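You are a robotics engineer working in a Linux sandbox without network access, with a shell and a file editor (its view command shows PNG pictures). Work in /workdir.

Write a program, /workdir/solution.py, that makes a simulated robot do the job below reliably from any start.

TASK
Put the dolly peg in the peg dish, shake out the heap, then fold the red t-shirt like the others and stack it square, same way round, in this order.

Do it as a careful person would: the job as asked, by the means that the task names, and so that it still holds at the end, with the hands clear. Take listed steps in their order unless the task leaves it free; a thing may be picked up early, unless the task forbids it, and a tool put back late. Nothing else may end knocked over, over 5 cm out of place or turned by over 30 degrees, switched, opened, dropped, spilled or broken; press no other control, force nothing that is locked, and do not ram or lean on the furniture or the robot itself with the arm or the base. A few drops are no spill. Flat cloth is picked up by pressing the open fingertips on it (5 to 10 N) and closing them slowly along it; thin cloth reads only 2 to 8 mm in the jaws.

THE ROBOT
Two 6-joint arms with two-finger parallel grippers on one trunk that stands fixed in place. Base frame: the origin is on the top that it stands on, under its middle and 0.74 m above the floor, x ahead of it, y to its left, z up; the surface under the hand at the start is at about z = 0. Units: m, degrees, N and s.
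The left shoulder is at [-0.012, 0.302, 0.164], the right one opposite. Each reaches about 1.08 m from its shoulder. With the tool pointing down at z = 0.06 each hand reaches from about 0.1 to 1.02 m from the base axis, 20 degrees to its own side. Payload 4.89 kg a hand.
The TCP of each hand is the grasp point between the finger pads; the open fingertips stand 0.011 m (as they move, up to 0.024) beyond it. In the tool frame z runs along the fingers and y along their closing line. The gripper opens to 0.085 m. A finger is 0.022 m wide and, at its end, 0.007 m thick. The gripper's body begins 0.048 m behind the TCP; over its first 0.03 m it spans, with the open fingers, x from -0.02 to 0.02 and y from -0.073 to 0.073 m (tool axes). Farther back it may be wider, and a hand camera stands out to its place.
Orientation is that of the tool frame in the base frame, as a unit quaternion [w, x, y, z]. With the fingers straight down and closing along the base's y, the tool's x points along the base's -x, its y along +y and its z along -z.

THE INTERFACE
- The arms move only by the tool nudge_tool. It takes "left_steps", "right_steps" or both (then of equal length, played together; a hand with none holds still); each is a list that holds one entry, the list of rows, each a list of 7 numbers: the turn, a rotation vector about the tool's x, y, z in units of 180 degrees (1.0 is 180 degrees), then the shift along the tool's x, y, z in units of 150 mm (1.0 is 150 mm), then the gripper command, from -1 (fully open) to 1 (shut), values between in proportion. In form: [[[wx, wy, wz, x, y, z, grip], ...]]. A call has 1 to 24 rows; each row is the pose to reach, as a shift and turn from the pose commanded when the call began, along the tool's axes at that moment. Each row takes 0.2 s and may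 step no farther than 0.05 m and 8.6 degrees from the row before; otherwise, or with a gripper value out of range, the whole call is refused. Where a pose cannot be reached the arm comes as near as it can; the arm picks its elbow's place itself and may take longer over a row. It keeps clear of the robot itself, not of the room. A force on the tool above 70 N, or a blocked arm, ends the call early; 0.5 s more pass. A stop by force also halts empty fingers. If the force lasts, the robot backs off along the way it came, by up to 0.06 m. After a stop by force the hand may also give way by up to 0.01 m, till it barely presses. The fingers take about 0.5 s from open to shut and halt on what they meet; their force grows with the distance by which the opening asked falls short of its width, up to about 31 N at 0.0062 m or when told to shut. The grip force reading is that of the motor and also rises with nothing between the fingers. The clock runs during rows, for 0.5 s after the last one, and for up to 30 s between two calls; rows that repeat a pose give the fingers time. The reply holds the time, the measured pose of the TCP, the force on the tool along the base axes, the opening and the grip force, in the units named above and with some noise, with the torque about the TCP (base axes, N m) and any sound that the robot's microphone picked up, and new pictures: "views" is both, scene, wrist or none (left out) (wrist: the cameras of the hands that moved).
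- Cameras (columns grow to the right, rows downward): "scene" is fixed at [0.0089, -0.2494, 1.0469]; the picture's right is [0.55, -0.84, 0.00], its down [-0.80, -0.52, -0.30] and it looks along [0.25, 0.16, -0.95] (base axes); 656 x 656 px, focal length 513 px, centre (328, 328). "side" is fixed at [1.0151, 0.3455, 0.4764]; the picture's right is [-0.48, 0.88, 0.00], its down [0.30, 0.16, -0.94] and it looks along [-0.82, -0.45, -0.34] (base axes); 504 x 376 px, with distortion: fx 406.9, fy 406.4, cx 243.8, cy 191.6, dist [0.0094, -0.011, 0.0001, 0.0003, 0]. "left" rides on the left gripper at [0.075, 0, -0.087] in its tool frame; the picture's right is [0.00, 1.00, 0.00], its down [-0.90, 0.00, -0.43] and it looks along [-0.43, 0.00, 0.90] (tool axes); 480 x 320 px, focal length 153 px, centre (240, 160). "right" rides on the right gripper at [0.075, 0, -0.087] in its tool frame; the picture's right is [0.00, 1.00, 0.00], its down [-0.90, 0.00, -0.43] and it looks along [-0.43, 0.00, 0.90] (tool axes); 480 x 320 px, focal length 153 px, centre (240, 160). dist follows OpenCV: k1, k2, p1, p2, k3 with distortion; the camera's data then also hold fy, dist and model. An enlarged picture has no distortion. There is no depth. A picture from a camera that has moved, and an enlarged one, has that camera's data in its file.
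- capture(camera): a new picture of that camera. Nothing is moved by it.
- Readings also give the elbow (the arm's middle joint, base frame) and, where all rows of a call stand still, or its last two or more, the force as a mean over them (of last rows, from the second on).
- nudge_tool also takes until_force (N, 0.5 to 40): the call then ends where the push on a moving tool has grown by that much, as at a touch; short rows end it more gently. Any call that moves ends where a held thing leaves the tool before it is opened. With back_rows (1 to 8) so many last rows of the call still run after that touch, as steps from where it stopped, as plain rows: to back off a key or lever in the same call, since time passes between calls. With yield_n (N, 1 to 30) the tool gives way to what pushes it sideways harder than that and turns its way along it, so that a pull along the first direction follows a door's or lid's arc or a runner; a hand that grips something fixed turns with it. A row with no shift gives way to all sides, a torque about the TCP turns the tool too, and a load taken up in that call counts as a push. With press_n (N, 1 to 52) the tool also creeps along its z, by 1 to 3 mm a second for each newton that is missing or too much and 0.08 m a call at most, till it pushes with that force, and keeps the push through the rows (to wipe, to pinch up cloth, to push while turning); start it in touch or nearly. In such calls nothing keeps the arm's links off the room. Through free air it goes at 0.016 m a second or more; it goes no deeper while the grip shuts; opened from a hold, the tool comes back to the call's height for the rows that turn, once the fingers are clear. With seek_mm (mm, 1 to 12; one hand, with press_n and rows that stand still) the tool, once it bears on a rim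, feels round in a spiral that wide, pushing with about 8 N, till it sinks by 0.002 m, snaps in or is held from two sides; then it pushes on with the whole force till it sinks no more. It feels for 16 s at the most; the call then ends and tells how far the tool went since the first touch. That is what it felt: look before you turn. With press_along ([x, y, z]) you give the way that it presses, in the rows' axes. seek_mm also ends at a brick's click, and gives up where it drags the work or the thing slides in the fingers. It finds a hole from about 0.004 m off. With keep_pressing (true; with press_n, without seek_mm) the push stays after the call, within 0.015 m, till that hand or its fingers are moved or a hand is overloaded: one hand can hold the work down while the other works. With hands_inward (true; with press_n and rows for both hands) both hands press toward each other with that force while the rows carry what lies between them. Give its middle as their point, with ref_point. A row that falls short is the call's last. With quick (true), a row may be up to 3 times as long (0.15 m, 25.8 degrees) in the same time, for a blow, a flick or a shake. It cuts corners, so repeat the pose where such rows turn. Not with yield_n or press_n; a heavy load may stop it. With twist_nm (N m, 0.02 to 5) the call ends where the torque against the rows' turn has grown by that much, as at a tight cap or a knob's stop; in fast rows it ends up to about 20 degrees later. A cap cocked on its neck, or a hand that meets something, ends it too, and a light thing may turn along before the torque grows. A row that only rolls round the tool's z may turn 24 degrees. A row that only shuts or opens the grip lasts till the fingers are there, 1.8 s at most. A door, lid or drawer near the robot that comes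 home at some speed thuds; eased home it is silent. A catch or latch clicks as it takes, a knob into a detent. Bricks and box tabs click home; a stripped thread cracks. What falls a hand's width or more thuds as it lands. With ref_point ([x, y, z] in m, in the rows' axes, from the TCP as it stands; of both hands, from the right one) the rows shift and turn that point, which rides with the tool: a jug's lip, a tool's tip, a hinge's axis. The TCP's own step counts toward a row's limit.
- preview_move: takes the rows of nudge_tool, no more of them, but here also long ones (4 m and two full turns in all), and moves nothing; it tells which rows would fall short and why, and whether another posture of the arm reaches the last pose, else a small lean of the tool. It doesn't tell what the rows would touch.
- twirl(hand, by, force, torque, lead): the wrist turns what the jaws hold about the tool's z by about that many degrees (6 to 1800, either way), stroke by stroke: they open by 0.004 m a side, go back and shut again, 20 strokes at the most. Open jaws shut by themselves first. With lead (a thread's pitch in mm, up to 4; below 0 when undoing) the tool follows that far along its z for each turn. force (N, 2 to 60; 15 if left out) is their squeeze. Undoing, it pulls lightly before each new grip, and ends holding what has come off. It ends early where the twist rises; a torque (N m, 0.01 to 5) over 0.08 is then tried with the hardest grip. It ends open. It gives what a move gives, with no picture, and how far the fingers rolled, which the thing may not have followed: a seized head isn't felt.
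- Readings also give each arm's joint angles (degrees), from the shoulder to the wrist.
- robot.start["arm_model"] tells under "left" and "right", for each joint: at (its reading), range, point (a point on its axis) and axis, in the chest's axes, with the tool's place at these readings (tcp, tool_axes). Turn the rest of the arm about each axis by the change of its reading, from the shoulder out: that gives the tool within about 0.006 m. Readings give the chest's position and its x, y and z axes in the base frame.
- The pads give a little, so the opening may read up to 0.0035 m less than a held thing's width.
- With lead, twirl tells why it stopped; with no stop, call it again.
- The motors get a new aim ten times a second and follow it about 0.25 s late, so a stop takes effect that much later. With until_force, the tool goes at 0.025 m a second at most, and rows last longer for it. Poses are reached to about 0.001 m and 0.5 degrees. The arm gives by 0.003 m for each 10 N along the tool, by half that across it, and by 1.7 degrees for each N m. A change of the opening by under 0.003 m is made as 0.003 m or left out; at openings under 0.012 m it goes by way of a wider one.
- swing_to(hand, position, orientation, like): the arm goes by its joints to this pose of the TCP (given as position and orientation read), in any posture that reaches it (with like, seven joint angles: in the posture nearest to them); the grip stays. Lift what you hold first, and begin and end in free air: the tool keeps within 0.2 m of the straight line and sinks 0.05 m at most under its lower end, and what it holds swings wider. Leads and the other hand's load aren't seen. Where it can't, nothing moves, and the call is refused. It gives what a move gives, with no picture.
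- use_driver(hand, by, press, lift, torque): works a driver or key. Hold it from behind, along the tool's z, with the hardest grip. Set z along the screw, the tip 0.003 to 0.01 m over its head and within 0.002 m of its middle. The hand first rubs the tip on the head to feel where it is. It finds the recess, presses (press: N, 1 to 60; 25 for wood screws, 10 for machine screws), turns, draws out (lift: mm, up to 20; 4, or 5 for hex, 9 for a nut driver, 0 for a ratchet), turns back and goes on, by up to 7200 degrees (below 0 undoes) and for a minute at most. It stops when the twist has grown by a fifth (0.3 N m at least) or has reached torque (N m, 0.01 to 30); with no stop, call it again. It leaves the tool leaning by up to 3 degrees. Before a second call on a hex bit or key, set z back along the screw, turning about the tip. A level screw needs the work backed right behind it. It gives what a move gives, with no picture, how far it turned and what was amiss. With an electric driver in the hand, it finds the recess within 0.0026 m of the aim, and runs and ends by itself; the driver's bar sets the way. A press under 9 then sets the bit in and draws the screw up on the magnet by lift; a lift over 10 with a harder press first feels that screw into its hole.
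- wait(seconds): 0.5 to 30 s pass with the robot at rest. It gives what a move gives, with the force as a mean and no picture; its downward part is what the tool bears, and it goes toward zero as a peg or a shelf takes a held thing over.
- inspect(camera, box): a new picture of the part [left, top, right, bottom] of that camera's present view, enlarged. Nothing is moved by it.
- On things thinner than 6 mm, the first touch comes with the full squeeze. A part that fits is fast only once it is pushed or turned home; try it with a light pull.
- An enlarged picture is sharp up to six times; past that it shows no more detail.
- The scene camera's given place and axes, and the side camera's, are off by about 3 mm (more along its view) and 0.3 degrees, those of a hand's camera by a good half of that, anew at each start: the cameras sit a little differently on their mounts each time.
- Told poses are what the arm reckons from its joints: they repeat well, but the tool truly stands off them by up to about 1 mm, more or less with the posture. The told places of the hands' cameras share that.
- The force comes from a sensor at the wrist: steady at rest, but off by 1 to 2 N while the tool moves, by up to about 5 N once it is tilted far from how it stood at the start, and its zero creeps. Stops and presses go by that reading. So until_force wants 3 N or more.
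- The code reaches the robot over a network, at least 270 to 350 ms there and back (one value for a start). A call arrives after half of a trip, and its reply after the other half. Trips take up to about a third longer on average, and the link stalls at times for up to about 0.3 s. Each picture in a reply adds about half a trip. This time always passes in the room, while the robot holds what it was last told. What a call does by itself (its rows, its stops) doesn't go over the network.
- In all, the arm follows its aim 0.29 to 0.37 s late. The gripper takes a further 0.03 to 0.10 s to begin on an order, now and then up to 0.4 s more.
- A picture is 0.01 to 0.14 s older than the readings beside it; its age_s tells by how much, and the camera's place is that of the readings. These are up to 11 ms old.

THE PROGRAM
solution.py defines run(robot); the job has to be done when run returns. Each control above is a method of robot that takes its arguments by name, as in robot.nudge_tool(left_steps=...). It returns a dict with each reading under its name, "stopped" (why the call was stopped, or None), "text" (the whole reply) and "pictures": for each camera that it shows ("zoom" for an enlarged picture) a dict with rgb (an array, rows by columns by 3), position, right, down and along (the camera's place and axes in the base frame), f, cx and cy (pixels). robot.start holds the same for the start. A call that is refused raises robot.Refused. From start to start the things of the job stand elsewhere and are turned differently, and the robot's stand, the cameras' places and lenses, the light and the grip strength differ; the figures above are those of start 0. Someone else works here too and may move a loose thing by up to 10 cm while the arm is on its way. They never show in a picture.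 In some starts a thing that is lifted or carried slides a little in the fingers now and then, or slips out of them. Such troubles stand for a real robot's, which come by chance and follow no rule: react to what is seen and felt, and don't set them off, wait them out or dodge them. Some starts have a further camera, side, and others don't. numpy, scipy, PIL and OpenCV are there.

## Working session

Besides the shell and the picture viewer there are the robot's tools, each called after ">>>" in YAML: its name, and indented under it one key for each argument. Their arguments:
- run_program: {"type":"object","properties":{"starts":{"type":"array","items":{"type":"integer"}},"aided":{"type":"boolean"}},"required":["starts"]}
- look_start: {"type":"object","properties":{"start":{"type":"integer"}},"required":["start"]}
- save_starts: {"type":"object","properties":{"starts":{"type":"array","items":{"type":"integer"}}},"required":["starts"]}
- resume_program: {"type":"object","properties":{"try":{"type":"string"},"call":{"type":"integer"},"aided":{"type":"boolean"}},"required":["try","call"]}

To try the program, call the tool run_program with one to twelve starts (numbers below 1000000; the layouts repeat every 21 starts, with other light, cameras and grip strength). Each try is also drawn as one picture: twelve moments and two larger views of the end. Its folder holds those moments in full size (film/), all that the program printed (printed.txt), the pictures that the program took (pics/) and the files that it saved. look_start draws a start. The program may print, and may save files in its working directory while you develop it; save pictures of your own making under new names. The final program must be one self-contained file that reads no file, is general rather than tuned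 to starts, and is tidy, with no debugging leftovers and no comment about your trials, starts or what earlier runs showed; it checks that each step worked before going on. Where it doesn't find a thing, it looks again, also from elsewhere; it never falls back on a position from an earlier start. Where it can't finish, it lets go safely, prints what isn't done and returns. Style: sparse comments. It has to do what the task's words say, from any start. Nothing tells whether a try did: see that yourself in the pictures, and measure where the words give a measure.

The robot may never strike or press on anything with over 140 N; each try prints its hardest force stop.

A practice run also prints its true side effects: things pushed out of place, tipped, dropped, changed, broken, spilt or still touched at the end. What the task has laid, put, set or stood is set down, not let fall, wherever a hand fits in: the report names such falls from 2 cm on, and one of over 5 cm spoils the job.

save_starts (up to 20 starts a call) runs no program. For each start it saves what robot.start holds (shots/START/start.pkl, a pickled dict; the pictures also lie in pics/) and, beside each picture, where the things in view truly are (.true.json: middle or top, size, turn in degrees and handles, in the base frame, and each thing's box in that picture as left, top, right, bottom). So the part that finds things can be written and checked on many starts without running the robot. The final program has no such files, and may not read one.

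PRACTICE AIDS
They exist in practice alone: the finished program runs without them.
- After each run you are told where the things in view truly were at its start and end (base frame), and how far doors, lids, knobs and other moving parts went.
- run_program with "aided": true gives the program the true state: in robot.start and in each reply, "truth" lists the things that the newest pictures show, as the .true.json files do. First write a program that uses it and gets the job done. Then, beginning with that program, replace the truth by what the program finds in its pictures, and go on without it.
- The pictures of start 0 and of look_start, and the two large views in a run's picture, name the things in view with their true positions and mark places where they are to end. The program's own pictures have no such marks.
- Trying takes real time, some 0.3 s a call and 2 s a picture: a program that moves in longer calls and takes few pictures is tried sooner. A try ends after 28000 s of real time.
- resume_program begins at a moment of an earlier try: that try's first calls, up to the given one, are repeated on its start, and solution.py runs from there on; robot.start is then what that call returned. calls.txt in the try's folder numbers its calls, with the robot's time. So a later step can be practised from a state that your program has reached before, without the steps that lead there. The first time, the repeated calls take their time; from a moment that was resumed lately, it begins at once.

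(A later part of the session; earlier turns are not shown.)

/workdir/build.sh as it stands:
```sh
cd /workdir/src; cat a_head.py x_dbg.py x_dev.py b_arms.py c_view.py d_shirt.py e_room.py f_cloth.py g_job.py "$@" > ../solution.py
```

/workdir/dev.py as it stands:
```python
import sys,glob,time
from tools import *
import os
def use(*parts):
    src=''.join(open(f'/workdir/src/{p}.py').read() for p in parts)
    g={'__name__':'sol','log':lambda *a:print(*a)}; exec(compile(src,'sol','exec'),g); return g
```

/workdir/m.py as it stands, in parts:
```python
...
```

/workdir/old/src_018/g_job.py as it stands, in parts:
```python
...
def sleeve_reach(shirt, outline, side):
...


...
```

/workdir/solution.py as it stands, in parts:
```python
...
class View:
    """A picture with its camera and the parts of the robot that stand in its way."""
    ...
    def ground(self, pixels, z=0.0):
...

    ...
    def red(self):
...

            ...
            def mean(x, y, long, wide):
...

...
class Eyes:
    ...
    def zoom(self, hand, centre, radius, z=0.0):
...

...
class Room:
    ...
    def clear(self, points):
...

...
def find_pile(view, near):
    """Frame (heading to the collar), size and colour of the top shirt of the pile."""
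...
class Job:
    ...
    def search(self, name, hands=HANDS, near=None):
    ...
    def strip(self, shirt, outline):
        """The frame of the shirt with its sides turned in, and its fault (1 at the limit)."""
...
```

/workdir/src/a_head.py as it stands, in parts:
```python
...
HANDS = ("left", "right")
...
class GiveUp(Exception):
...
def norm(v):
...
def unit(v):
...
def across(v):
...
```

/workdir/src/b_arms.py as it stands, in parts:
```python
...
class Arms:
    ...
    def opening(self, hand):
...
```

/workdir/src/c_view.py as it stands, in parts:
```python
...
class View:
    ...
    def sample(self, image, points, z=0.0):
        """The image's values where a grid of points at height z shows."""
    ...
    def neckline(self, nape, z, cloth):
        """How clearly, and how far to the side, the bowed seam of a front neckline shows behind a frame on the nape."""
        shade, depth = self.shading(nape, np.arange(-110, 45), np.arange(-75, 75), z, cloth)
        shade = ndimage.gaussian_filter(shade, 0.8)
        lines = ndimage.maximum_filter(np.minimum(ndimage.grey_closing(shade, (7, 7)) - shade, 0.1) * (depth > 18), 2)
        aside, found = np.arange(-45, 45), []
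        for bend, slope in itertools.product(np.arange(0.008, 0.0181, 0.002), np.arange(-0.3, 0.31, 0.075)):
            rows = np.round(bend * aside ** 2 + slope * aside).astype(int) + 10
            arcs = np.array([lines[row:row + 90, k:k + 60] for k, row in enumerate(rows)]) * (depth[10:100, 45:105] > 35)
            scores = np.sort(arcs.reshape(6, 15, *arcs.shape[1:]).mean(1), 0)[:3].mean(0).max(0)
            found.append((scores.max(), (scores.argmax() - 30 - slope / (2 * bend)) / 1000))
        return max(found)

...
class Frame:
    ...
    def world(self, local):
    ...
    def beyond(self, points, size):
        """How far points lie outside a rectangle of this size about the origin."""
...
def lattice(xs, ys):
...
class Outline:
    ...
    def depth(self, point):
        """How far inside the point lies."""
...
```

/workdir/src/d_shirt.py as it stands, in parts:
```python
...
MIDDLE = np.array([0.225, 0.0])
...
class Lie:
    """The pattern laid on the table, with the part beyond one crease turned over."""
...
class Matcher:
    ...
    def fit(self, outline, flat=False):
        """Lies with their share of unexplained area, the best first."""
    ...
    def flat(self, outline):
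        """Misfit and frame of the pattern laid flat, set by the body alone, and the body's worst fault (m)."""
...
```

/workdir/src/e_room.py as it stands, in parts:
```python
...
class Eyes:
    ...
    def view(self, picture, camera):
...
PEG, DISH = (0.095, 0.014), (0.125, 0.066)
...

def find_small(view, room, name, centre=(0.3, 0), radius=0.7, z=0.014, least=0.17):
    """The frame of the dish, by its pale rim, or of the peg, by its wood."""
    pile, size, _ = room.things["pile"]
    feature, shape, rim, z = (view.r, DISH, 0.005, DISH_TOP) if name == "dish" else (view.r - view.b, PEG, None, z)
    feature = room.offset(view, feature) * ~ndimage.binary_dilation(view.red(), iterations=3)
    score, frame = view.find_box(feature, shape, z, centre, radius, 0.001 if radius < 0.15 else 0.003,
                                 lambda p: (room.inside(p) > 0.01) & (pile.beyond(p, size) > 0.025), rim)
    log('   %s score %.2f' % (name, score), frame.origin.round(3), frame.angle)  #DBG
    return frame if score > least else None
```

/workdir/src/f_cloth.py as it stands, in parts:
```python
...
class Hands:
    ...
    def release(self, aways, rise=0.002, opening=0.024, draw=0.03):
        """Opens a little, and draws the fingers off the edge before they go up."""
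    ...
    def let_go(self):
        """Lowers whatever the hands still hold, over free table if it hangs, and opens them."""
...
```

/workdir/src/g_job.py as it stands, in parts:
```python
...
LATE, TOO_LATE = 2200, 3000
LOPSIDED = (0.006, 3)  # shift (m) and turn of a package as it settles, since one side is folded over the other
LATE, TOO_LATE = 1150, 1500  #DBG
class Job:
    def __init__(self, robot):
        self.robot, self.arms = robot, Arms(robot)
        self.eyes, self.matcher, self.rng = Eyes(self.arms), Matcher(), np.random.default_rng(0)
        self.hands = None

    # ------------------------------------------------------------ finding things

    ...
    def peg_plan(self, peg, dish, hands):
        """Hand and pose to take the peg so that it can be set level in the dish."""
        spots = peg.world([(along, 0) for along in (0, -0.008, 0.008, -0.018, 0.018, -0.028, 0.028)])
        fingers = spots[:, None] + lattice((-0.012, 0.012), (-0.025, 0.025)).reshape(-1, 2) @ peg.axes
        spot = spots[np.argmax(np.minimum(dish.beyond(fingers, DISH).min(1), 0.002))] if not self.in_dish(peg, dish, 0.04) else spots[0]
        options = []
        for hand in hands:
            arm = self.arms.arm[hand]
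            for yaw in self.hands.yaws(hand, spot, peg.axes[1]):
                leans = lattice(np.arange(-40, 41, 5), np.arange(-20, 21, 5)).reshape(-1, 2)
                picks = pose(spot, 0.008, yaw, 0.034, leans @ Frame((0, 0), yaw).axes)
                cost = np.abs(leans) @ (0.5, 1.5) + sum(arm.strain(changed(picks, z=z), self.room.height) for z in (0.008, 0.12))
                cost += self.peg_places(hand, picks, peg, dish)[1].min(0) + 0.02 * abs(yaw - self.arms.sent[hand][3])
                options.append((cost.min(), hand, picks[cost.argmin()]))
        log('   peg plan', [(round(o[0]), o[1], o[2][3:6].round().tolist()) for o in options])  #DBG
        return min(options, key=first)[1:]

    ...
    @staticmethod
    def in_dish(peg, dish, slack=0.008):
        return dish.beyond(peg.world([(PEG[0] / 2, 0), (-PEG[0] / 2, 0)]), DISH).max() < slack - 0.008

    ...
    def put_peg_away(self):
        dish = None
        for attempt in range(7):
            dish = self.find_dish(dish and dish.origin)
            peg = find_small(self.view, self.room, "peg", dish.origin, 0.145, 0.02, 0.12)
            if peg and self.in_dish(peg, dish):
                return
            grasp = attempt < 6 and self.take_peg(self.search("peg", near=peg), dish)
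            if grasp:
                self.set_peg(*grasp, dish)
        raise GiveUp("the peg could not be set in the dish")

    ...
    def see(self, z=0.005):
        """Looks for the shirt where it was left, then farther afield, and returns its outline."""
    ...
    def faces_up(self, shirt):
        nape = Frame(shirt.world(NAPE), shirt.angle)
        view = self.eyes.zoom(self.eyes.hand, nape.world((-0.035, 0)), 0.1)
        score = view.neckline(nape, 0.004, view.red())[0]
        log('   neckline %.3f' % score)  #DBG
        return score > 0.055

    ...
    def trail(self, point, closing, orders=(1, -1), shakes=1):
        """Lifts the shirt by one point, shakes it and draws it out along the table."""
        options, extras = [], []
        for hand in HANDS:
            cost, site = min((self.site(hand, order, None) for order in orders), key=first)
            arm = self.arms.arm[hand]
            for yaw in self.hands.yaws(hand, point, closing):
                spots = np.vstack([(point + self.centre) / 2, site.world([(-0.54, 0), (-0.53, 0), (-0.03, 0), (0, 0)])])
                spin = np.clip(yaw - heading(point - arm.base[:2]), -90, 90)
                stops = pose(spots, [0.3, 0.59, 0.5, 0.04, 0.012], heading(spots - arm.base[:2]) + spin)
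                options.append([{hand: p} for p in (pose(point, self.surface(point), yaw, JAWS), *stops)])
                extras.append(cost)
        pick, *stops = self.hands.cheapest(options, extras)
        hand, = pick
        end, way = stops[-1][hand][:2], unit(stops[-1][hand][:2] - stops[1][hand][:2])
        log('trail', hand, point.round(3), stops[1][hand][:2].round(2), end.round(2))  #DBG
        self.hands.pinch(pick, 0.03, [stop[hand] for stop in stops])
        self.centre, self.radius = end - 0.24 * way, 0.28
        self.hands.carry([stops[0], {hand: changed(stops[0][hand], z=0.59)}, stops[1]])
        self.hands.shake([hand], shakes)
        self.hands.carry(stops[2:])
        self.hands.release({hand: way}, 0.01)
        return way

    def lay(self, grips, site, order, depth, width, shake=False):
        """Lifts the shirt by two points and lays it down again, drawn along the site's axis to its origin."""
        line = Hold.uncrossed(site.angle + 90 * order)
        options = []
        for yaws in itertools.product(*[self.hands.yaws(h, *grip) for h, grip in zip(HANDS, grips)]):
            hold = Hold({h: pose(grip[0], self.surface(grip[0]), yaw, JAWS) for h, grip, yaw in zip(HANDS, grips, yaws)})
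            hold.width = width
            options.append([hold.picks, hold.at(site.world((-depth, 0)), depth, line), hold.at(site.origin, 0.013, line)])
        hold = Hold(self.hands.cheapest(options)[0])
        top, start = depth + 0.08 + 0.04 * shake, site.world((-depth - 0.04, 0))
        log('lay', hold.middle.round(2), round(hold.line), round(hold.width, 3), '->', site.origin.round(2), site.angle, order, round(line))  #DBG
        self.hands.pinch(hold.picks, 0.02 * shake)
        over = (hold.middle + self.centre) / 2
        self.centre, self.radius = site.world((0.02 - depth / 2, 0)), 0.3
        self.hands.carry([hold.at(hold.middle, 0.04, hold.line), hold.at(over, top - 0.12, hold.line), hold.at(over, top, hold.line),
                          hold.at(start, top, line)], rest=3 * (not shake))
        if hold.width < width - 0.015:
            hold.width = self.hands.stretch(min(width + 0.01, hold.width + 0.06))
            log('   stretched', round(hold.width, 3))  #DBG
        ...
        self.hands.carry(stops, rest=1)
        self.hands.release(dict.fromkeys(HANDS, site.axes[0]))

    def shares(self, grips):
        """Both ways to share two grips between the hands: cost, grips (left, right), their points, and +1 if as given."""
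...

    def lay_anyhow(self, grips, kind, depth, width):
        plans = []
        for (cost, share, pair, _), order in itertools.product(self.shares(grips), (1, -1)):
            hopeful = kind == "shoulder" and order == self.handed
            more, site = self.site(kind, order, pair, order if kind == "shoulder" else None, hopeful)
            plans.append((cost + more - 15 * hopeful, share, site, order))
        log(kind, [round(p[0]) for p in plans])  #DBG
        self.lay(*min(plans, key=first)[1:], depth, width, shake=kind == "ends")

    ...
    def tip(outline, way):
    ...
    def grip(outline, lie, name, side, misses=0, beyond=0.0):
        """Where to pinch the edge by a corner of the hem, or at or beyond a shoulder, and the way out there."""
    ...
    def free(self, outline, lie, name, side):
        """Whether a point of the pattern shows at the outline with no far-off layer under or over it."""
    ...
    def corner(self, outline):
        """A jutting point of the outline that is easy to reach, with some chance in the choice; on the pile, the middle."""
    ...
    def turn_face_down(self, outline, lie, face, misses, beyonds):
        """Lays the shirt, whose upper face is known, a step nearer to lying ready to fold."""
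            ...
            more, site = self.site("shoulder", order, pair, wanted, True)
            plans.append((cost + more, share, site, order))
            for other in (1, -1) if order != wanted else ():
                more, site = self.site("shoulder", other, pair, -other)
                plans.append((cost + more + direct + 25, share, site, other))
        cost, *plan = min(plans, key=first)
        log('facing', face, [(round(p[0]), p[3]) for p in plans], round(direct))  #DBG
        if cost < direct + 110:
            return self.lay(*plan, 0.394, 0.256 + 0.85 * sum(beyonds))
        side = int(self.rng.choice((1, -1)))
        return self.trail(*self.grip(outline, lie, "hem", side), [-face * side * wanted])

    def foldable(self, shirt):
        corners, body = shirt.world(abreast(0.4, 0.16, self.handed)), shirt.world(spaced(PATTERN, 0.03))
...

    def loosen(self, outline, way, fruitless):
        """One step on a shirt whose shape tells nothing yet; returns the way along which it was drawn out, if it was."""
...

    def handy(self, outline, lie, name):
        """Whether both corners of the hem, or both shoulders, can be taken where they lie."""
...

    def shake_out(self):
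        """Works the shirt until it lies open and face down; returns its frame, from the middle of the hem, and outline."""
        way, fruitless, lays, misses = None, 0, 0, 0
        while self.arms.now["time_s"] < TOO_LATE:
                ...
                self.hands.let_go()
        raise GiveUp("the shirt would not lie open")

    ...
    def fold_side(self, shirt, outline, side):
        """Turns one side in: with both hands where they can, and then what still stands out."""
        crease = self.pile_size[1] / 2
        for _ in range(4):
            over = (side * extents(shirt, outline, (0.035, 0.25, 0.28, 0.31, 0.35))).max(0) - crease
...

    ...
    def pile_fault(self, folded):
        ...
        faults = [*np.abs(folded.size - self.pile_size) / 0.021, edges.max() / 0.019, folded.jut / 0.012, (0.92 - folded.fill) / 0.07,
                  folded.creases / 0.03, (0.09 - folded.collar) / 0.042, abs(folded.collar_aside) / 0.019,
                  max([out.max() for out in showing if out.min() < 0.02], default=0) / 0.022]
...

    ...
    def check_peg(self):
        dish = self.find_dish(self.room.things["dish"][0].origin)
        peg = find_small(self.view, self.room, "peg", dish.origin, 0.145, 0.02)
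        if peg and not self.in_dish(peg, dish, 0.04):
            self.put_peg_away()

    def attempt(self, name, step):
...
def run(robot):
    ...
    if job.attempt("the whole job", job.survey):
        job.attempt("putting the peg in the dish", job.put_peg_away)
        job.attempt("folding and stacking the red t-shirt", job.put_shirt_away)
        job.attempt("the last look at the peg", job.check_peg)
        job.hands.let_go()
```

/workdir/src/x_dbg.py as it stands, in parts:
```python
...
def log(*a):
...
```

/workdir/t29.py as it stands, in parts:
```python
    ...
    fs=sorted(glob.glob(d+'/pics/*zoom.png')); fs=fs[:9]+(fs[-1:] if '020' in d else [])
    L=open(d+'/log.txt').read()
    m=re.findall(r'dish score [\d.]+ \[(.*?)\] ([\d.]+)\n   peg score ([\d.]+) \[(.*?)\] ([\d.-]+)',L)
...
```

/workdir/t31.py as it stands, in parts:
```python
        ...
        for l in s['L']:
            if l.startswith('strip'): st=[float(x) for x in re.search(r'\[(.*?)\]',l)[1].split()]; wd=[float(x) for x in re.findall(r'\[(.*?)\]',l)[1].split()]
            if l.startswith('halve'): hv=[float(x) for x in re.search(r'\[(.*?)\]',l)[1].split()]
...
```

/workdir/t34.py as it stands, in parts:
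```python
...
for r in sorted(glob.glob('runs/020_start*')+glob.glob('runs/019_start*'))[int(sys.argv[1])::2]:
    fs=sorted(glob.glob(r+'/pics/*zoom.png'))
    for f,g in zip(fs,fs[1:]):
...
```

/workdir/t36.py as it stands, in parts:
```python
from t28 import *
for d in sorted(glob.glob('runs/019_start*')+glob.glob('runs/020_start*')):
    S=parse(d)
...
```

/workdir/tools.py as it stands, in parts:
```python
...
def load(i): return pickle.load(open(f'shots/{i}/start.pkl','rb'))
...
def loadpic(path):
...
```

```bash
cd /workdir && python3 - <<'E'
import re
def sub(path,a,b):
    s=open(path).read(); assert s.count(a)==1,(path,a,s.count(a)); open(path,'w').write(s.replace(a,b))
c,e,g='src/c_view.py','src/e_room.py','src/g_job.py'
sub(c,"* (depth > 18), 2)","* (depth > 10), 2)")
sub(c,"(depth[10:100, 45:105] > 35)","(depth[10:100, 45:105] > 27)")
sub(e,"def find_small(view, room, name, centre=(0.3, 0), radius=0.7, z=0.014, least=0.17):","def find_small(view, room, name, centre=(0.3, 0), radius=0.7, z=0.014):")
sub(e,"    return frame if score > least else None\n",'''    return frame if score > 0.17 else None


def wood_in(view, dish):
    """How much the most wood-coloured strip of the dish's inside stands out from the rest."""
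    warmth = view.sample(view.g - view.b, dish.world(lattice(np.arange(-54, 55), np.arange(-25, 26)) / 1000), 0.025)
    return cv2.blur(warmth, (7, 41))[20:-20, 3:-3].max() - np.median(warmth)


''')
sub(g,"def in_dish(peg, dish, slack=0.008):\n        return dish.beyond(peg.world([(PEG[0] / 2, 0), (-PEG[0] / 2, 0)]), DISH).max() < slack - 0.008",
      "def in_dish(peg, dish, slack=0.004):\n        return dish.beyond(peg.world([(PEG[0] / 2, 0), (-PEG[0] / 2, 0)]), DISH).max() < slack")
sub(g,"if not self.in_dish(peg, dish, 0.04) else spots[0]","if not self.in_dish(peg, dish, 0.03) else spots[0]")
sub(g,'''dish.origin, 0.145, 0.02, 0.12)
            if peg and self.in_dish(peg, dish):
''','''dish.origin, 0.145, 0.02)
            log('   wood %.2f' % wood_in(self.view, dish))  #DBG
            if wood_in(self.view, dish) > 0.15 - 0.01 * attempt and (self.in_dish(peg, dish) if peg else attempt):
''')
sub(g,'''        peg = find_small(self.view, self.room, "peg", dish.origin, 0.145, 0.02)
        if peg and not self.in_dish(peg, dish, 0.04):
            self.put_peg_away()
''','''        log('   wood %.2f' % wood_in(self.view, dish))  #DBG
        if wood_in(self.view, dish) < 0.1:
            self.put_peg_away()
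''')
sub(g,'''        job.attempt("putting the peg in the dish", job.put_peg_away)
        job.attempt("folding and stacking the red t-shirt", job.put_shirt_away)
        job.attempt("the last look at the peg", job.check_peg)
''','''        put_away = job.attempt("putting the peg in the dish", job.put_peg_away)
        job.attempt("folding and stacking the red t-shirt", job.put_shirt_away)
        if put_away:
            job.attempt("keeping the peg in the dish", job.check_peg)
''')
sub(g,"return score > 0.055","return score > 0.048")
sub(g,"        self.hands = None\n","        self.hands = None\n        self.way, self.face = None, 0  # as the last step should have left the shirt: drawn out along, and +1 for front up\n")
sub(g,"        self.hands.release({hand: way}, 0.01)\n        return way\n","        self.hands.release({hand: way}, 0.01)\n        self.way = way\n")
sub(g,"def lay(self, grips, site, order, depth, width, shake=False):","def lay(self, grips, site, order, face, depth, width, shake=False):")
sub(g,"        self.hands.release(dict.fromkeys(HANDS, site.axes[0]))\n","        self.hands.release(dict.fromkeys(HANDS, site.axes[0]))\n        self.face = face\n")
sub(g,'''    def lay_anyhow(self, grips, kind, depth, width):
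        plans = []
        for (cost, share, pair, _), order in itertools.product(self.shares(grips), (1, -1)):
            hopeful = kind == "shoulder" and order == self.handed
            more, site = self.site(kind, order, pair, order if kind == "shoulder" else None, hopeful)
            plans.append((cost + more - 15 * hopeful, share, site, order))
        log(kind, [round(p[0]) for p in plans])  #DBG
''','''    def lay_anyhow(self, grips, kind, depth, width, face=0):
        """Lays the shirt where that is easiest; by the hem with its face known, rather so that it needs no more turning."""
        plans = []
        for (cost, share, pair, kept), order in itertools.product(self.shares(grips), (1, -1)):
            hopeful, after = kind == "shoulder" and order == self.handed, -face * kept * order
            more, site = self.site(kind, order, pair, order if kind == "shoulder" else None, hopeful)
            more += 50 if face * kept == self.handed else 20 * (after > 0)
            plans.append((cost + more - 15 * hopeful, share, site, order, after))
        log(kind, [(round(p[0]), p[4]) for p in plans])  #DBG
''')
sub(g,"            plans.append((cost + more, share, site, order))\n","            plans.append((cost + more, share, site, order, -1))\n")
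sub(g,"share, site, other))","share, site, other, -order * other))")
sub(g,'''        if cost < direct + 110:
            return self.lay(*plan, 0.394, 0.256 + 0.85 * sum(beyonds))
        side = int(self.rng.choice((1, -1)))
        return self.trail(*self.grip(outline, lie, "hem", side), [-face * side * wanted])
''','''        if cost < direct + 110:
            self.lay(*plan, 0.394, 0.256 + 0.85 * sum(beyonds))
        else:
            side = int(self.rng.choice((1, -1)))
            self.trail(*self.grip(outline, lie, "hem", side), [-face * side * wanted])
''')
s=open(g).read()
a=s.index("    def loosen("); b=s.index("    def handy(")
s=s[:a]+'''    def flank(self, outline):
        """The tip that lies farthest from the line between the two ends."""
        ring = outline.ring[::6]
        ends = ring[list(divmod(norm(ring[:, None] - ring).argmax(), len(ring)))]
        aside = across(unit(ends[1] - ends[0]))
        return self.tip(outline, aside * np.sign(max((ring - ends[0]) @ aside, key=abs)))

    def loosen(self, outline, way, steps):
        """One step on a shirt whose shape tells nothing yet; returns its kind, as steps lists those before it."""
        short = way is not None and np.ptp(outline.ring @ way) + 3 * (outline.area - 0.055) < 0.445 - 0.003 * len(steps)
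        if short and steps[-3:] == ["end"] * 3 or steps[-1:] == ["spread"] and steps.count("spread") % 2 == 0:
            self.trail(*self.flank(outline), shakes=3)
            return "flank"
        if way is None:
            self.trail(*self.corner(outline), shakes=2)
            return "corner"
        if short:
            self.trail(*self.tip(outline, -way))
            return "end"
        self.lay_anyhow([self.tip(outline, way * end) for end in (1, -1)], "ends", 0.3, 0.52)
        return "spread"

'''+s[b:]
a=s.index("        way, fruitless, lays, misses = None"); b=s.index('        raise GiveUp("the shirt would not lie open")')
s=s[:a]+'''        steps, lays, misses = [], 0, 0
        while self.arms.now["time_s"] < TOO_LATE:
            outline = self.see()
            misfit, lie = self.matcher.fit(outline)[0]
            flat_misfit, shirt, fault = self.matcher.flat(outline)
            log('   fit %.2f flat %.2f fault %.3f' % (misfit, flat_misfit, fault), lie.numbers.round(2), self.face, steps[-1:])  #DBG
            way, face, beyonds = self.way, self.face, np.zeros(2)
            self.way, self.face = None, 0
            if flat_misfit < 0.18:
                # A neck that has flopped over shows the wrong face.
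                if fault < 0.035 or not face:
                    face = 1 if self.faces_up(shirt) else -1
                reach = np.array([sleeve_reach(shirt, outline, side) for side in (1, -1)])
                log('REACH', reach.round(3), 'face', face, 'lays', lays)  #DBG
                if face < 0 and fault < 0.012 + 0.003 * lays and reach.min() > 0.22 - 0.009 * lays and self.foldable(shirt):
                    return shirt, outline
                # Held beyond the shoulder, a sleeve curls less; held by the neck, one that is doubled over falls free.
                beyonds = np.where((reach < 0.178) & (lays % 2 == 0), -0.04, np.clip(reach - 0.165, 0.01, 0.035))
                misfit, lie = flat_misfit, Lie(*shirt.world(MIDDLE), shirt.angle)
            pair = [name for name in ("shoulder", "hem") if misfit < 0.18 and self.handy(outline, lie, name)]
            try:
                if not pair or misses > 1:
                    steps.append(self.loosen(outline, way, steps))
                elif "hem" in pair and (lays % 6 == 5 or len(pair) == 1):
                    lays += 1
                    self.lay_anyhow([self.grip(outline, lie, "hem", s, misses) for s in (1, -1)], "hem", 0.434, 0.285, face)
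                elif face:
                    lays += 1
                    self.turn_face_down(outline, lie, face, misses, beyonds)
                else:
                    self.lay_anyhow([self.grip(outline, lie, "shoulder", s, misses) for s in (1, -1)], "shoulder", 0.394, 0.256)
                steps, misses = [] if pair else steps, 0
            except Dropped:
                log('   DROPPED', [self.arms.opening(h) for h in HANDS])  #DBG
                steps, misses = [*steps, "miss"], misses + 1
                self.hands.let_go()
'''+s[b:]
open(g,'w').write(s)
sub(g,"        crease = self.pile_size[1] / 2\n","        crease = self.pile_size[1] / 2 - side * LOPSIDED[0] / 2\n")
sub(g,"abs(folded.collar_aside) / 0.019","abs(folded.collar_aside) / 0.022")
E
sh build.sh; cat mock.py | head -120
```

```text
from dev import *
from scipy.spatial.transform import Rotation as R
from scipy.spatial import Delaunay
import scipy.sparse as sp
from scipy.sparse.csgraph import shortest_path
G=use('a_head','b_arms','c_view','d_shirt'); norm,unit,towards,across,at_height,Frame,View=[G[k] for k in 'norm unit towards across at_height Frame View'.split()]
class Refused(Exception): pass
class Cloth:
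    def __init__(s,rng):
        P=G['PATTERN']; o=G['Outline'](P); B=[]
        for a,b in zip(P,np.roll(P,-1,0)):
            n=max(1,int(round(norm(b-a)/.022))); B+=[a+(b-a)*k/n for k in range(n)]
        I=[(x,y+.011*(i%2)) for i,x in enumerate(np.arange(0,.44,.019)) for y in np.arange(-.242,.24,.022)]
        U=np.array(B+[p for p in I if o.depth(p)>.011]); T=Delaunay(U).simplices
        T=T[[o.depth(U[t].mean(0))>.001 for t in T]]
        E=np.unique(np.sort(np.vstack([T[:,[0,1]],T[:,[1,2]],T[:,[0,2]]]),1),axis=0)
        s.U,s.T,s.E=U,T,E; s.L=norm(U[E[:,0]]-U[E[:,1]]); n=len(U)
        s.D=sp.csr_matrix((np.r_[np.ones(len(E)),-np.ones(len(E))],(np.r_[np.arange(len(E)),np.arange(len(E))],E.T.ravel())),(len(E),n))
        s.Dt=(sp.diags(1.5/np.asarray(abs(s.D).sum(0)).ravel())@s.D.T).tocsr()
        d=norm(U[:,None]-U); s.geo=shortest_path(np.where(d<.06,d,0))
        s.X=at_height(U,0); s.V=0*s.X; s.rng=rng; s.held={}; s.still=0
    def step(s,grips,floor,n=8,dt=.025):
        if not s.held and s.still>3: return
        s.still=0 if s.held else s.still+1
        for k in range(n):
            X0=s.X; X=X0+(s.V*.7+[0,0,-4*dt])*dt+s.rng.normal(0,1e-4,X0.shape)*[.2,.2,1]
            fl=floor(X0[:,:2]); pins=[]
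            for h,(ids,off) in s.held.items():
                a,b=grips[h]; pins.append((ids,a+(b-a)*(k+1)/n+off))
            for it in range(14):
                d=s.D@X; l=np.sqrt((d*d).sum(1))+1e-9
                X=X-s.Dt@(d*(1-s.L/l)[:,None])*.9
                if it%5==0:
                    for ids,p in pins:
                        r=X-p[0]; l=norm(r)+1e-9; X=p[0]+r*np.minimum(1,s.geo[ids[0]]*1.01/l)[:,None]
                for ids,p in pins: X[ids]=p
                pen=np.maximum(fl-X[:,2],0); X[:,2]+=pen
                m=X[:,:2]-X0[:,:2]; X[:,:2]-=m*np.minimum(1,.8*pen/(norm(m)+1e-9))[:,None]
            s.V=(X-X0)/dt; s.X=X
class Mock:
    Refused=Refused
    def __init__(s,i,lay,flat=None,seed=0,verbose=True):
        st=load(i); s.rng=np.random.default_rng(seed+i); s.lay=lay; s.t=0; s.n=0; s.warn=[]; s.verbose=verbose; s.cloth_t=0
        s.p={h:np.array(st[h+'_position'],float) for h in ('left','right')}
        s.R={h:R.from_quat(np.roll(st[h+'_orientation'],-1)) for h in s.p}; s.o={h:.085 for h in s.p}
        s.scene=st['pictures']['scene']; s.c=Cloth(s.rng); s.pegheld=None; s.frames=[]; s.st=st
        s.start=st; s.A=G['Arms'](s); c=s.c
        if flat: c.X=at_height(Frame(flat[:2],flat[2]).world((c.U-G['MIDDLE'])*(1,flat[3])),0)
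        else:
            c.X=at_height(Frame(lay['heap'],s.rng.uniform(0,360)).world(c.U-G['MIDDLE']),0); k=s.rng.integers(len(c.U)); c.held={'left':([k],np.zeros((1,3)))}
            way=np.vstack([np.linspace(c.X[k],[*lay['heap'],.55],14),np.linspace([*lay['heap'],.55],[*lay['heap'],.02],24)+s.rng.normal(0,.015,(24,3))])
            for a,b in zip(way,way[1:]): c.step({'left':(a,b)},lambda p:0*p[:,0])
            c.held={}; c.X=at_height(lay['heap']+(c.U-G['MIDDLE'])*.38@Frame((0,0),s.rng.uniform(0,360)).axes,0); c.V*=0; c.still=10
        s.start={**st,**s.reply(),'pictures':{k:s.render(k) for k in ('scene','left','right')}}
    def w(s,t):
        s.warn.append((s.n,t))
        if s.verbose: print('   MOCK',s.n,t)
    def floor(s,p):
        l=np.abs(Frame(s.lay['pile'][:2],s.lay['pile'][2]).local(p)); return .05*((l[:,0]<.115)&(l[:,1]<.095))
    def reply(s,stopped=None,text=''):
        s.n+=1; r=dict(time_s=round(s.t,1),stopped=stopped,text=text,pictures={})
        for h in s.p:
            o=s.o[h] if s.o[h]>.016 else .016 if s.pegheld and s.pegheld[0]==h else max(s.o[h],.006*(h in s.c.held))
            r.update({h+'_position':s.p[h].round(4).tolist(),h+'_orientation':np.roll(s.R[h].as_quat(),1).tolist(),h+'_opening':o,h+'_wrist_force':[0,0,0],h+'_grasp_force':0})
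        return r
    def poses(s):
        s.A.now.update(s.reply()); s.n-=1
        for h in s.p: s.A.sent[h][6]=s.o[h]; s.A.reread(h)
        return s.A.sent
    def nudge_tool(s,left_steps=None,right_steps=None,quick=False,press_n=None,until_force=None,views=None,**kw):
        rows={h:np.array(v[0]) for h,v in (('left',left_steps),('right',right_steps)) if v}
        n=len(next(iter(rows.values()))); assert 1<=n<=24 and all(len(r)==n for r in rows.values())
        goal={h:(s.p[h]+s.R[h].apply(r[:,3:6]*.15),s.R[h]*R.from_rotvec(r[:,:3]*np.pi),(1-r[:,6])/2*.085) for h,r in rows.items()}
        for h,r in rows.items():
            k=3 if quick else 1; q=R.from_rotvec(np.vstack([[0,0,0],r[:,:3]])*np.pi)
            if norm(np.diff(np.vstack([[0,0,0],r[:,3:6]]),axis=0)).max()*.15>.05*k or np.degrees((q[:-1].inv()*q[1:]).magnitude()).max()>8.6*k or abs(r[:,6]).max()>1: raise Refused('row')
        stopped=None; c=s.c; sink=dict.fromkeys(rows,0)
        for k in range(n):
            tip=lambda h:s.p[h]+s.R[h].apply([0,0,.02]); old={h:tip(h) for h in s.p}
            for h,(P,Q,O) in goal.items():
                s.R[h]=Q[k]; s.p[h]=P[k].copy(); was=s.o[h]; s.o[h]=O[k]
                ground=s.floor(P[k][None,:2])[0]; low=P[k][2]+Q[k].apply([0,0,0.023])[2]-abs(Q[k].apply([0,1,0])[2])*O[k]/2-ground
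                if press_n and low<.08: s.p[h]+=Q[k].apply([0,0,1])*(low-.002)/-Q[k].apply([0,0,1])[2]
                elif low<-.002 and not until_force: s.w('%s tips %.3f under'%(h,low))
                elif low<.002 and until_force and P[k][2]<old[h][2]+.02: s.p[h][2]-=low; stopped='the force on the tool changed by as much as was asked'
                if O[k]<.012<=was:
                    l=s.R[h].inv().apply(c.X-tip(h)); ids=np.nonzero((abs(l[:,0])<.014)&(abs(l[:,1])<.0175)&(l[:,2]<.012))[0]
                    if len(ids): ids=ids[np.argsort(norm(l[ids]))]; c.held[h]=(ids,(c.X[ids]-tip(h))*.3); old[h]=tip(h); s.X0=c.X.copy(); s.top=0; s.p0=tip(h)
                    elif norm(tip(h)[:2]-s.lay['peg'][:2])<.03 and s.p[h][2]<.04: s.pegheld=(h,s.lay['peg'][2]-s.poses()[h][3])
                if O[k]>.012 and h in c.held: s.ideal({g:tip(g) for g in c.held}); c.held={}
                if O[k]>.018 and s.pegheld and s.pegheld[0]==h: s.pegheld=None
            if s.pegheld: h=s.pegheld[0]; s.lay['peg']=[*tip(h)[:2],s.poses()[h][3]+s.pegheld[1]]
            c.step({h:(old[h],tip(h)) for h in s.p},s.floor); s.t+=.2; s.cloth_t+=.2*(c.still<4)
            s.top=max(getattr(s,'top',0),*[s.p[g][2] for g in c.held],0)
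            ps=s.poses(); gap=s.A.clearance({})[0]
            if gap<0: s.w('gap %.3f'%gap)
            for h in rows:
                if s.A.arm[h].slack(ps[h])[0]<-.02: s.w(h+' reach %s'%ps[h].round(2).tolist())
                if abs(ps[h][3]-s.A.arm[h].solve(ps[h])['swing'][0])>170: s.w(h+' twist')
            if len(c.held)==2:
                over=norm(tip('left')-tip('right'))-c.geo[np.ix_(c.held['left'][0],c.held['right'][0])].min()
                if until_force and over>0: stopped='the force on the tool changed by as much as was asked'
                if over>.05: s.w('overstretched %.3f'%over)
            if stopped: break
        if not c.held and c.still==9:
            off=[p for p in c.X if G['Outline'](s.lay['table']).depth(p[:2])<-.04] ; c.still=10
            if off: s.w('over edge %d'%len(off))
        s.t+=.8
        return s.reply(stopped)
    def ideal(s,tips):
        c=s.c; T=[t[:2] for t in tips.values()]; ids=[c.held[g][0][0] for g in tips]
        if len(T)==1 and s.top<.2:
            n=unit(T[0]-s.p0[:2]); m=(T[0]+s.p0[:2])/2; X=s.X0[:,:2]; d=np.minimum((X-m)@n,0); X=X-2*d[:,None]*n
        elif s.top<.24:
            n=unit(T[-1]-s.p0[:2]); m=(T[-1]+s.p0[:2])/2; X=s.X0[:,:2]; d=np.minimum((X-m)@n,0); X=X-2*d[:,None]*n
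        elif len(T)==1:
            a=unit(c.X[:,:2].mean(0)-T[0]); r=c.U-c.U[ids[0]]; far=unit(r[norm(r).argmax()]); X=T[0]+norm(r)[:,None]*a*.98+(r@across(far))[:,None]*across(a)*.4
        else:
            if s.floor(np.array(T)).any():
                F=Frame(s.lay['pile'][:2],s.lay['pile'][2]); u=c.U.copy(); u[:,1]=np.clip(u[:,1],-.094,.094)*np.sign((c.U[ids[0],1]-c.U[ids[1],1])*(F.local(T[0])-F.local(T[1]))[1]); u[:,0]=abs(u[:,0]-.21)-.112
```

```bash
cd /workdir && (python3 m.py 0,2,5 q > v/o1.txt 2>&1 & cat > t37.py <<'E'
from dev import *
import solution as S, re, pickle
L=[]; S.log=lambda *a:L.append(a)
for r in sorted(glob.glob('runs/020_start*')+glob.glob('runs/019_start*')):
    l=[x for x in open(r+'/log.txt') if x.startswith('   pile')][0]; near=np.array([float(x) for x in re.search(r'\[(.*?)\]',l)[1].split()])
    out=[]
    for f in sorted(glob.glob(r+'/pics/*zoom.png')):
        j=json.load(open(f.replace('png','json')))
        if np.linalg.norm(np.array(j['position'][:2])-near)>0.25: continue
        v=S.View(loadpic(f))
        if np.linalg.norm(v.ground((v.size/2)[None],0.048)[0]-near)>0.04 or v.red().mean()>0.1: continue
        L.clear(); k=S.find_pile(v,near)
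        if L: out.append('%s%s'%(np.round(L[0][3][3:]*1000).astype(int).tolist(),'' if k else 'NO'))
    print(r[5:],l[-16:].strip(),*out,flush=True)
E
python3 t37.py; wait; cat v/o1.txt)
```

```text
019_start21 16 0.017 0.059] [17, 59]
019_start22 09 0.015 0.062] [4, 29] [15, 61] [14, 60] [16, 58] [15, 60]
019_start23 12 0.06  0.017] [57, 16] [59, 19] [58, 16]
019_start25 12 0.059 0.017] [59, 17] [64, 18] [63, 17] [55, 16]
019_start26 09 0.058 0.015] [59, 15] [57, 15] [60, 16] [58, 16]
019_start28 12 0.058 0.018] [33, 7] [56, 18] [61, 17] [59, 17] [60, 17]
019_start30 1  0.064 0.017] [64, 16] [52, 17] [57, 19] [59, 17]
019_start31 0.065 0.019] [65, 19] [64, 22] [56, 19] [68, 22]
019_start34 08 0.057 0.016] [57, 16] [61, 16] [59, 16] [59, 17]
019_start35 1  0.061 0.017] [61, 17] [57, 16] [60, 16] [56, 16]
019_start36 15 0.054 0.014] [54, 14] [55, 14] [57, 12] [57, 13]
019_start41 09 0.059 0.015] [59, 15]
020_start1000 16 0.061 0.015] [62, 15] [62, 15]
020_start1001 07 0.058 0.015] [58, 15] [59, 15]
020_start1002 14 0.064 0.017] [64, 17] [60, 17] [62, 18] [57, 16] [60, 17]
020_start1003 11 0.014 0.056] [14, 56] [12, 57]
020_start1004 12 0.06  0.016] [54, 15]
020_start1005 07 0.015 0.06 ] [15, 60] [16, 61]
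020_start1006 05 0.053 0.016] [36, 6] [53, 16] [15, 57] [15, 54]
020_start1007 1  0.058 0.017] [59, 17]
020_start1008 14 0.015 0.05 ] [16, 50] [15, 50] [15, 52] [14, 50]
020_start1009 06 0.015 0.06 ] [5, 35] [15, 60] [17, 59]
020_start1010 12 0.057 0.015] [57, 15] [60, 15]
020_start1011 14 0.055 0.016] [55, 16] [15, 60] [59, 15] [57, 15]
== 0 cpu 45 sim 635 handedness ROUND trail trail ends lay shoulder lay REACH facing lay REACH fold fold strip halve folded ROUND trail trail ends lay shoulder lay REACH facing lay REACH fold fold strip halve folded ROUND trail trail ends lay shoulder lay REACH facing lay REACH fold fold strip halve folded stack folded RESULT ['handedness [42. 48. 57. 63. 34. 39. 85. 91.]'] [] [] 0
== 2 cpu 25 sim 232 handedness ROUND trail trail ends lay shoulder lay REACH fold fold strip halve folded stack folded RESULT ['handedness [438. 371.  38.  14. 148. 142.  29.  23.]'] [] [] 0
== 5 cpu 44 sim 706 handedness ROUND trail trail ends lay shoulder lay REACH facing trail ends lay shoulder lay REACH fold fold strip halve folded ROUND trail trail ends lay shoulder lay REACH fold fold strip halve folded ROUND trail trail ends lay shoulder lay REACH facing trail ends lay shoulder lay REACH fold fold strip halve folded stack folded RESULT ['handedness [ 34.  36.  10.  12. 176. 178.  15.  17.]'] [] [] 0
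```

```bash
cd /workdir && grep -n -B6 -A6 "STOP" runs/020_start1003/log.txt | cut -c1-260; cat runs/020_start1003/printed.txt | head; grep -n -i "70\|limit\|stopp" runs/020_start1003/calls.txt | grep -i "stop\|force" | head -40 | cut -c1-250; head -5 runs/020_start1003/calls.txt | cut -c1-300; grep -c STOP runs/01[89]_start*/log.txt runs/020_start*/log.txt | grep -v ":0"
```

```text
247-   pinched {'left': ([0.637, 0.396, 0.0], [44.0, 0.0, 0.0], 0.0041, 7.9), 'right': ([0.273, 0.096, 0.002], [44.0, 0.0, 0.0], 0.0041, 6.3)}
248-   stretched 0.518
249-see 1249 [ 0.445  0.157 65.314  0.519  0.23 ] 0.058 
250-   fit 0.41 flat 1.43 fault 0.183 [  0.32   0.19 298.65 221.19   0.  ]
251-   costs [ 2.  7. 19. 72.]
252-trail left [0.449 0.423] [0.25 0.02] [0.63 0.4 ]
253:   STOP stopped in row 9 (left hand): the force on the tool passed its limit at 70 N (the readings are from after the stop); the commanded pose is now the measured one [] {'left': ([0.45, 0.42, 0.0, 78.97, 0.0, 0.0, 0.0], [0.45, 0.42, -0.0, 78.97, 0.0, 0.0
254-   pinched {'left': ([0.448, 0.424, 0.002], [79.0, 0.0, 0.0], 0.0037, -0.3)}
255-see 1287 [ 0.457  0.221 41.631  0.52   0.129] 0.044 
256-   fit 0.71 flat 2.19 fault 0.132 [  0.51   0.18  51.66 269.82  -0.  ]
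257-ends [7, 1, 161, 186]
258-   costs [57.  4. 63. 14.]
259-lay [0.46 0.22] 45 0.492 -> [0.36 0.21] 157.5 -1 68
Not done: folding and stacking the red t-shirt (the shirt would not lie open)
1 2.3 s nudge_tool
2 2.7 s inspect
3 3.2 s capture
4 5.8 s nudge_tool
5 6.2 s inspect
runs/018_start0/log.txt:2
runs/018_start10/log.txt:2
runs/018_start15/log.txt:6
runs/018_start2/log.txt:1
runs/018_start5/log.txt:1
runs/019_start21/log.txt:1
runs/019_start25/log.txt:1
runs/019_start26/log.txt:3
runs/019_start28/log.txt:2
runs/019_start30/log.txt:1
runs/019_start34/log.txt:1
runs/019_start35/log.txt:1
runs/019_start41/log.txt:1
runs/020_start1003/log.txt:1
runs/020_start1006/log.txt:1
runs/020_start1008/log.txt:1
```

```bash
cd /workdir && grep -A1 STOP runs/01[89]_start*/log.txt runs/020_start*/log.txt | sed -e 's/(the readings.*measured one//' | grep -v "^--" | cut -c6-330
```

```text
018_start0/log.txt:   STOP None ['left hand out of reach, approached as far as the arm can: row 7 (row 7: the arm would meet the other arm; short by 0.009 m and 0.0 degrees)'] {'left': ([0.21, -0.24, 0.1, -14.54, -5.5, -9.53, 0.02], [0.21, -0.24, 0.09, -14.66, -5.18, -9.64, 0.02]), 'right': ([0.39, -0.42, 0.1, -72.61, 0.0, 
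018_start0/log.txt-see 271 [ 0.415 -0.178 50.851  0.432  0.361] 0.124 [(0.85, 0.028)]
018_start0/log.txt:   STOP stopped in row 5 (left hand): the arm was blocked (arm near the other arm); the commanded pose is now the measured one ['left hand out of reach, approached as far as the arm can: row 5 (row 5: the arm would meet the other arm; short by 0.03 m and 0.0 degrees)', 'right hand out of reach, approached
018_start0/log.txt-see 418 [ 0.474 -0.197 49.279  0.444  0.385] 0.132 [(0.91, 0.02)]
018_start10/log.txt:   STOP stopped in row 6 (right hand): the arm was blocked (arm near the robot's body); the commanded pose is now the measured one [] {'left': ([0.22, -0.14, 0.16, -35.2, -28.83, -37.1, 0.04], [0.21, -0.15, 0.09, -35.2, -28.83, -37.1, 0.04]), 'right': ([0.09, -0.32, 0.16, -35.2, 1.01, -36.53, 0.04], [0.1
018_start10/log.txt:   STOP None ['left hand out of reach, approached as far as the arm can: row 13 (row 13: the arm would meet the other arm; short by 0.003 m and 8.0 degrees)', 'right hand out of reach, approached as far as the arm can: row 13 (row 13: the arm would meet the other arm; short by 0.08 m and 13.0 degrees)'] 
018_start10/log.txt-see 547 [  0.207  -0.264 151.272   0.223   0.213] 0.038 [(0.29, 0.086)]
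018_start15/log.txt:   STOP None ["right hand out of reach, approached as far as the arm can: row 13 (row 13: the arm would meet the robot's body; short by 0.008 m and 4.0 degrees)"] {'left': ([0.31, -0.12, 0.07, -46.76, -7.28, -6.85, 0.0], [0.32, -0.13, 0.08, -46.59, -7.53, -6.75, 0.0]), 'right': ([0.1, -0.32, 0.07, -46.76
018_start15/log.txt:   STOP stopped in row 3 (right hand): the arm was blocked (arm near the robot's body); the commanded pose is now the measured one [] {'left': ([0.35, -0.1, 0.17, -46.59, -7.53, -6.75, 0.04], [0.32, -0.13, 0.08, -46.59, -7.53, -6.75, 0.04]), 'right': ([0.08, -0.36, 0.17, -46.67, 3.12, -44.87, 0.04], [0.1
018_start15/log.txt:   STOP None ["right hand out of reach, approached as far as the arm can: row 1 (row 1: the arm would meet the robot's body; short by 0.02 m and 7.0 degrees)"] {'left': ([0.28, -0.28, 0.31, -30.79, -5.15, 3.07, 0.04], [0.32, -0.13, 0.11, -46.49, -7.42, -6.81, 0.04]), 'right': ([0.11, -0.33, 0.25, -46.6, 
018_start15/log.txt:   STOP None ["right hand out of reach, approached as far as the arm can: row 1 (row 1: the arm would meet the robot's body; short by 0.057 m and 11.0 degrees)"] {'right': ([-0.08, -0.81, 0.3, -106.59, 0.0, 0.0, 0.04], [0.11, -0.33, 0.09, -46.7, 3.3, -42.01, 0.04]), 'left': ([0.24, -0.26, 0.5, 9.78, -5.2
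018_start15/log.txt:   STOP None ["right hand out of reach, approached as far as the arm can: row 1 (row 1: the arm would meet the robot's body; short by 0.057 m and 11.0 degrees)"] {'right': ([-0.08, -0.81, 0.3, -106.7, 0.0, 0.0, 0.04], [0.11, -0.33, 0.09, -46.7, 3.3, -42.01, 0.04]), 'left': ([0.3, -0.16, 0.47, -34.22, -12
018_start15/log.txt:   STOP None ["right hand out of reach, approached as far as the arm can: row 1 (row 1: the arm would meet the robot's body; short by 0.057 m and 11.0 degrees)"] {'right': ([-0.08, -0.81, 0.3, -106.7, 0.0, 0.0, 0.04], [0.11, -0.33, 0.09, -46.7, 3.3, -42.01, 0.04]), 'left': ([0.15, -0.14, 0.48, 10.7, 7.98
018_start15/log.txt-see 748 [ 0.236 -0.295 50.343  0.427  0.175] 0.034 [(0.27, 0.116)]
018_start2/log.txt:   STOP stopped in row 5 (left hand): the arm was blocked (arm near the other arm); the commanded pose is now the measured one ['right hand out of reach, approached as far as the arm can: row 5 (row 5: the arm would meet the other arm; short by 0.026 m and 0.0 degrees)'] {'left': ([0.41, 0.47, 0.1, 52.44,
018_start2/log.txt-see 142 [  0.497   0.216 140.392   0.411   0.348] 0.12 [(0.8, 0.037)]
018_start5/log.txt:   STOP None ['left hand out of reach, approached as far as the arm can: row 1 (row 1: the arm would meet the other arm; short by 0.006 m and 0.0 degrees)'] {'left': ([0.59, 0.73, 0.42, 50.79, 0.0, 0.0, 0.0], [0.56, 0.69, 0.42, 50.67, -0.01, -0.26, 0.0]), 'right': ([0.32, 0.28, 0.42, 62.39, -2.5, 17.23, 0
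018_start5/log.txt-   stretched 0.43
019_start21/log.txt:   STOP stopped in row 4 (right hand): the held thing left the tool; the commanded pose is now the measured one [] {'right': ([0.51, -0.51, 0.59, -38.7, 0.0, 0.0, 0.0], [0.57, -0.26, 0.12, -10.44, 0.34, -0.03, 0.0])} gap 0.373
019_start21/log.txt-   DROPPED [0.0348, 0.0]
019_start25/log.txt:   STOP stopped in row 4 (right hand): the held thing left the tool; the commanded pose is now the measured one [] {'left': ([0.24, 0.09, 0.47, -32.55, 0.0, 0.0, 0.0], [0.6, 0.17, 0.11, -121.08, 0.16, -0.04, 0.0]), 'right': ([0.39, -0.08, 0.47, 99.52, 0.0, 0.0, 0.0], [0.4, 0.01, 0.11, 11.02, -0.11, -0.01
019_start25/log.txt-   DROPPED [0.0033, 0.0]
019_start26/log.txt:   STOP None ['right hand out of reach, approached as far as the arm can: row 16 (row 16: the arm would meet the other arm; short by 0.006 m and 1.0 degrees)'] {'left': ([0.57, 0.7, 0.42, 69.41, 0.0, 0.0, 0.0], [0.57, 0.7, 0.42, 69.64, -0.16, 0.03, 0.0]), 'right': ([0.34, 0.31, 0.42, 74.13, -3.05, 15.83,
019_start26/log.txt-   stretched 0.477
019_start26/log.txt:   STOP None ['right hand out of reach, approached as far as the arm can: row 1 (row 1: the arm would meet the other arm; short by 0.006 m and 1.0 degrees)'] {'left': ([0.57, 0.71, 0.42, 69.41, 0.0, 0.0, 0.0], [0.58, 0.71, 0.42, 69.06, -0.19, -0.13, 0.0]), 'right': ([0.34, 0.3, 0.42, 74.13, -3.81, 13.91,
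019_start26/log.txt-see 210 [ 0.674  0.38  59.128  0.496  0.228] 0.083 [(0.58, 0.022)]
019_start26/log.txt:   STOP None ['right hand out of reach, approached as far as the arm can: row 1 (row 1: the arm would meet the other arm; short by 0.003 m and 2.0 degrees)'] {'left': ([0.58, 0.73, 0.42, 77.92, 0.0, 0.0, 0.0], [0.58, 0.72, 0.42, 77.82, 0.16, 0.72, 0.0]), 'right': ([0.33, 0.28, 0.42, 59.95, -6.5, 11.83, 0
019_start26/log.txt-see 1226 [ 0.633  0.401 60.635  0.52   0.31 ] 0.095 [(0.66, 0.029)]
019_start28/log.txt:   STOP stopped in row 10 (left hand): the held thing left the tool; the commanded pose is now the measured one [] {'left': ([0.19, 0.18, 0.0, 40.66, -1.96, 7.4, 0.0], [0.2, 0.18, 0.01, 40.66, -1.96, 7.4, 0.06]), 'right': ([0.3, 0.06, 0.0, 40.66, -6.52, 7.59, 0.0], [0.3, 0.06, 0.01, 40.66, -6.52, 7.59, 0
019_start28/log.txt-   pinched {'left': ([0.197, 0.18, 0.011], [41.0, -2.0, 7.0], 0.0019, -0.2), 'right': ([0.3, 0.062, 0.007], [41.0, -7.0, 8.0], 0.0081, 3.5)}
019_start28/log.txt:   STOP stopped in row 2 (right hand): the force on the tool passed its limit at 70 N  [] {'left': ([0.63, 0.13, 0.0, 36.06, 0.0, 0.0, 0.04], [0.63, 0.14, 0.01, 36.06, 0.0, 0.0, 0.04]), 'right': ([0.35, 0.0, 0.0, 38.52, 0.0, 0.0, 0.04], [0.35, 0.01, 0.01, 38.52, 0.0, 0.0, 0.04])} gap 0.138
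019_start28/log.txt-   DROPPED [0.0348, 0.0348]
019_start30/log.txt:   STOP stopped in row 4 (right hand): the held thing left the tool; the commanded pose is now the measured one [] {'left': ([0.53, -0.01, 0.47, 21.26, -5.93, -4.68, 0.0], [0.64, 0.25, 0.13, 92.75, -0.08, -0.08, 0.0]), 'right': ([0.32, 0.03, 0.47, -44.08, 0.0, 0.0, 0.0], [0.53, -0.01, 0.12, 27.07, -0.0, 
019_start30/log.txt-   DROPPED [0.0025, 0.0]
019_start34/log.txt:   STOP stopped in row 21 (right hand): the held thing left the tool; the commanded pose is now the measured one [] {'left': ([0.43, 0.36, 0.47, -7.19, -1.38, -2.38, 0.0], [0.49, 0.3, 0.47, -34.25, -5.48, -9.6, 0.0]), 'right': ([0.3, 0.28, 0.47, 49.77, 8.66, 12.21, 0.0], [0.36, 0.31, 0.47, 22.57, 13.73, 
019_start34/log.txt-   DROPPED [0.0029, 0.0]
019_start35/log.txt:   STOP stopped in row 4 (right hand): the held thing left the tool; the commanded pose is now the measured one [] {'left': ([0.24, 0.09, 0.47, -31.96, 0.0, 0.0, 0.0], [0.61, 0.17, 0.11, -119.23, 0.08, 0.31, 0.0]), 'right': ([0.39, -0.09, 0.47, 100.61, 0.0, 0.0, 0.0], [0.42, 0.01, 0.11, 12.74, 0.1, 0.13,
019_start35/log.txt-   DROPPED [0.0024, 0.0]
019_start41/log.txt:   STOP stopped in row 3 (right hand): the arm was blocked (forearm on something outside); the commanded pose is now the measured one [] {'left': ([0.71, 0.66, 0.0, -32.94, 0.0, 0.0, 0.04], [0.71, 0.66, 0.02, -32.94, 0.0, 0.0, 0.04]), 'right': ([0.47, 0.54, 0.02, 22.87, 8.31, 56.13, 0.04], [0.47, 0.55, 0
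019_start41/log.txt-   DROPPED [0.0353, 0.0355]
020_start1003/log.txt:   STOP stopped in row 9 (left hand): the force on the tool passed its limit at 70 N  [] {'left': ([0.45, 0.42, 0.0, 78.97, 0.0, 0.0, 0.0], [0.45, 0.42, -0.0, 78.97, 0.0, 0.0, 0.04])} gap 0.405
020_start1003/log.txt-   pinched {'left': ([0.448, 0.424, 0.002], [79.0, 0.0, 0.0], 0.0037, -0.3)}
020_start1006/log.txt:   STOP None ["left hand out of reach, approached as far as the arm can: row 1 (row 1: the arm can't take that pose from this posture; short by 0.0 m and 3.0 degrees)"] {'left': ([0.49, -0.05, 0.16, -2.29, -0.4, -9.99, 0.04], [0.49, -0.1, 0.07, -2.65, 0.39, -12.75, 0.04]), 'right': ([0.49, -0.28, 0.16,
020_start1006/log.txt-see 1123 [  0.546  -0.17  178.261   0.215   0.194] 0.036 
020_start1008/log.txt:   STOP None ['left hand out of reach, approached as far as the arm can: row 6 (row 6: the arm would meet the other arm; short by 0.004 m and 1.0 degrees)'] {'left': ([0.19, -0.2, 0.1, -87.51, -5.5, -9.53, 0.04], [0.19, -0.2, 0.1, -87.07, -5.21, -8.98, 0.04]), 'right': ([0.33, -0.4, 0.1, -40.24, 2.24, 
020_start1008/log.txt-   pinched {'left': ([0.19, -0.2, 0.006], [-88.0, -0.0, -23.0], 0.0037, 7.8), 'right': ([0.327, -0.4, 0.003], [-40.0, -8.0, 9.0], 0.0024, 9.8)}
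```

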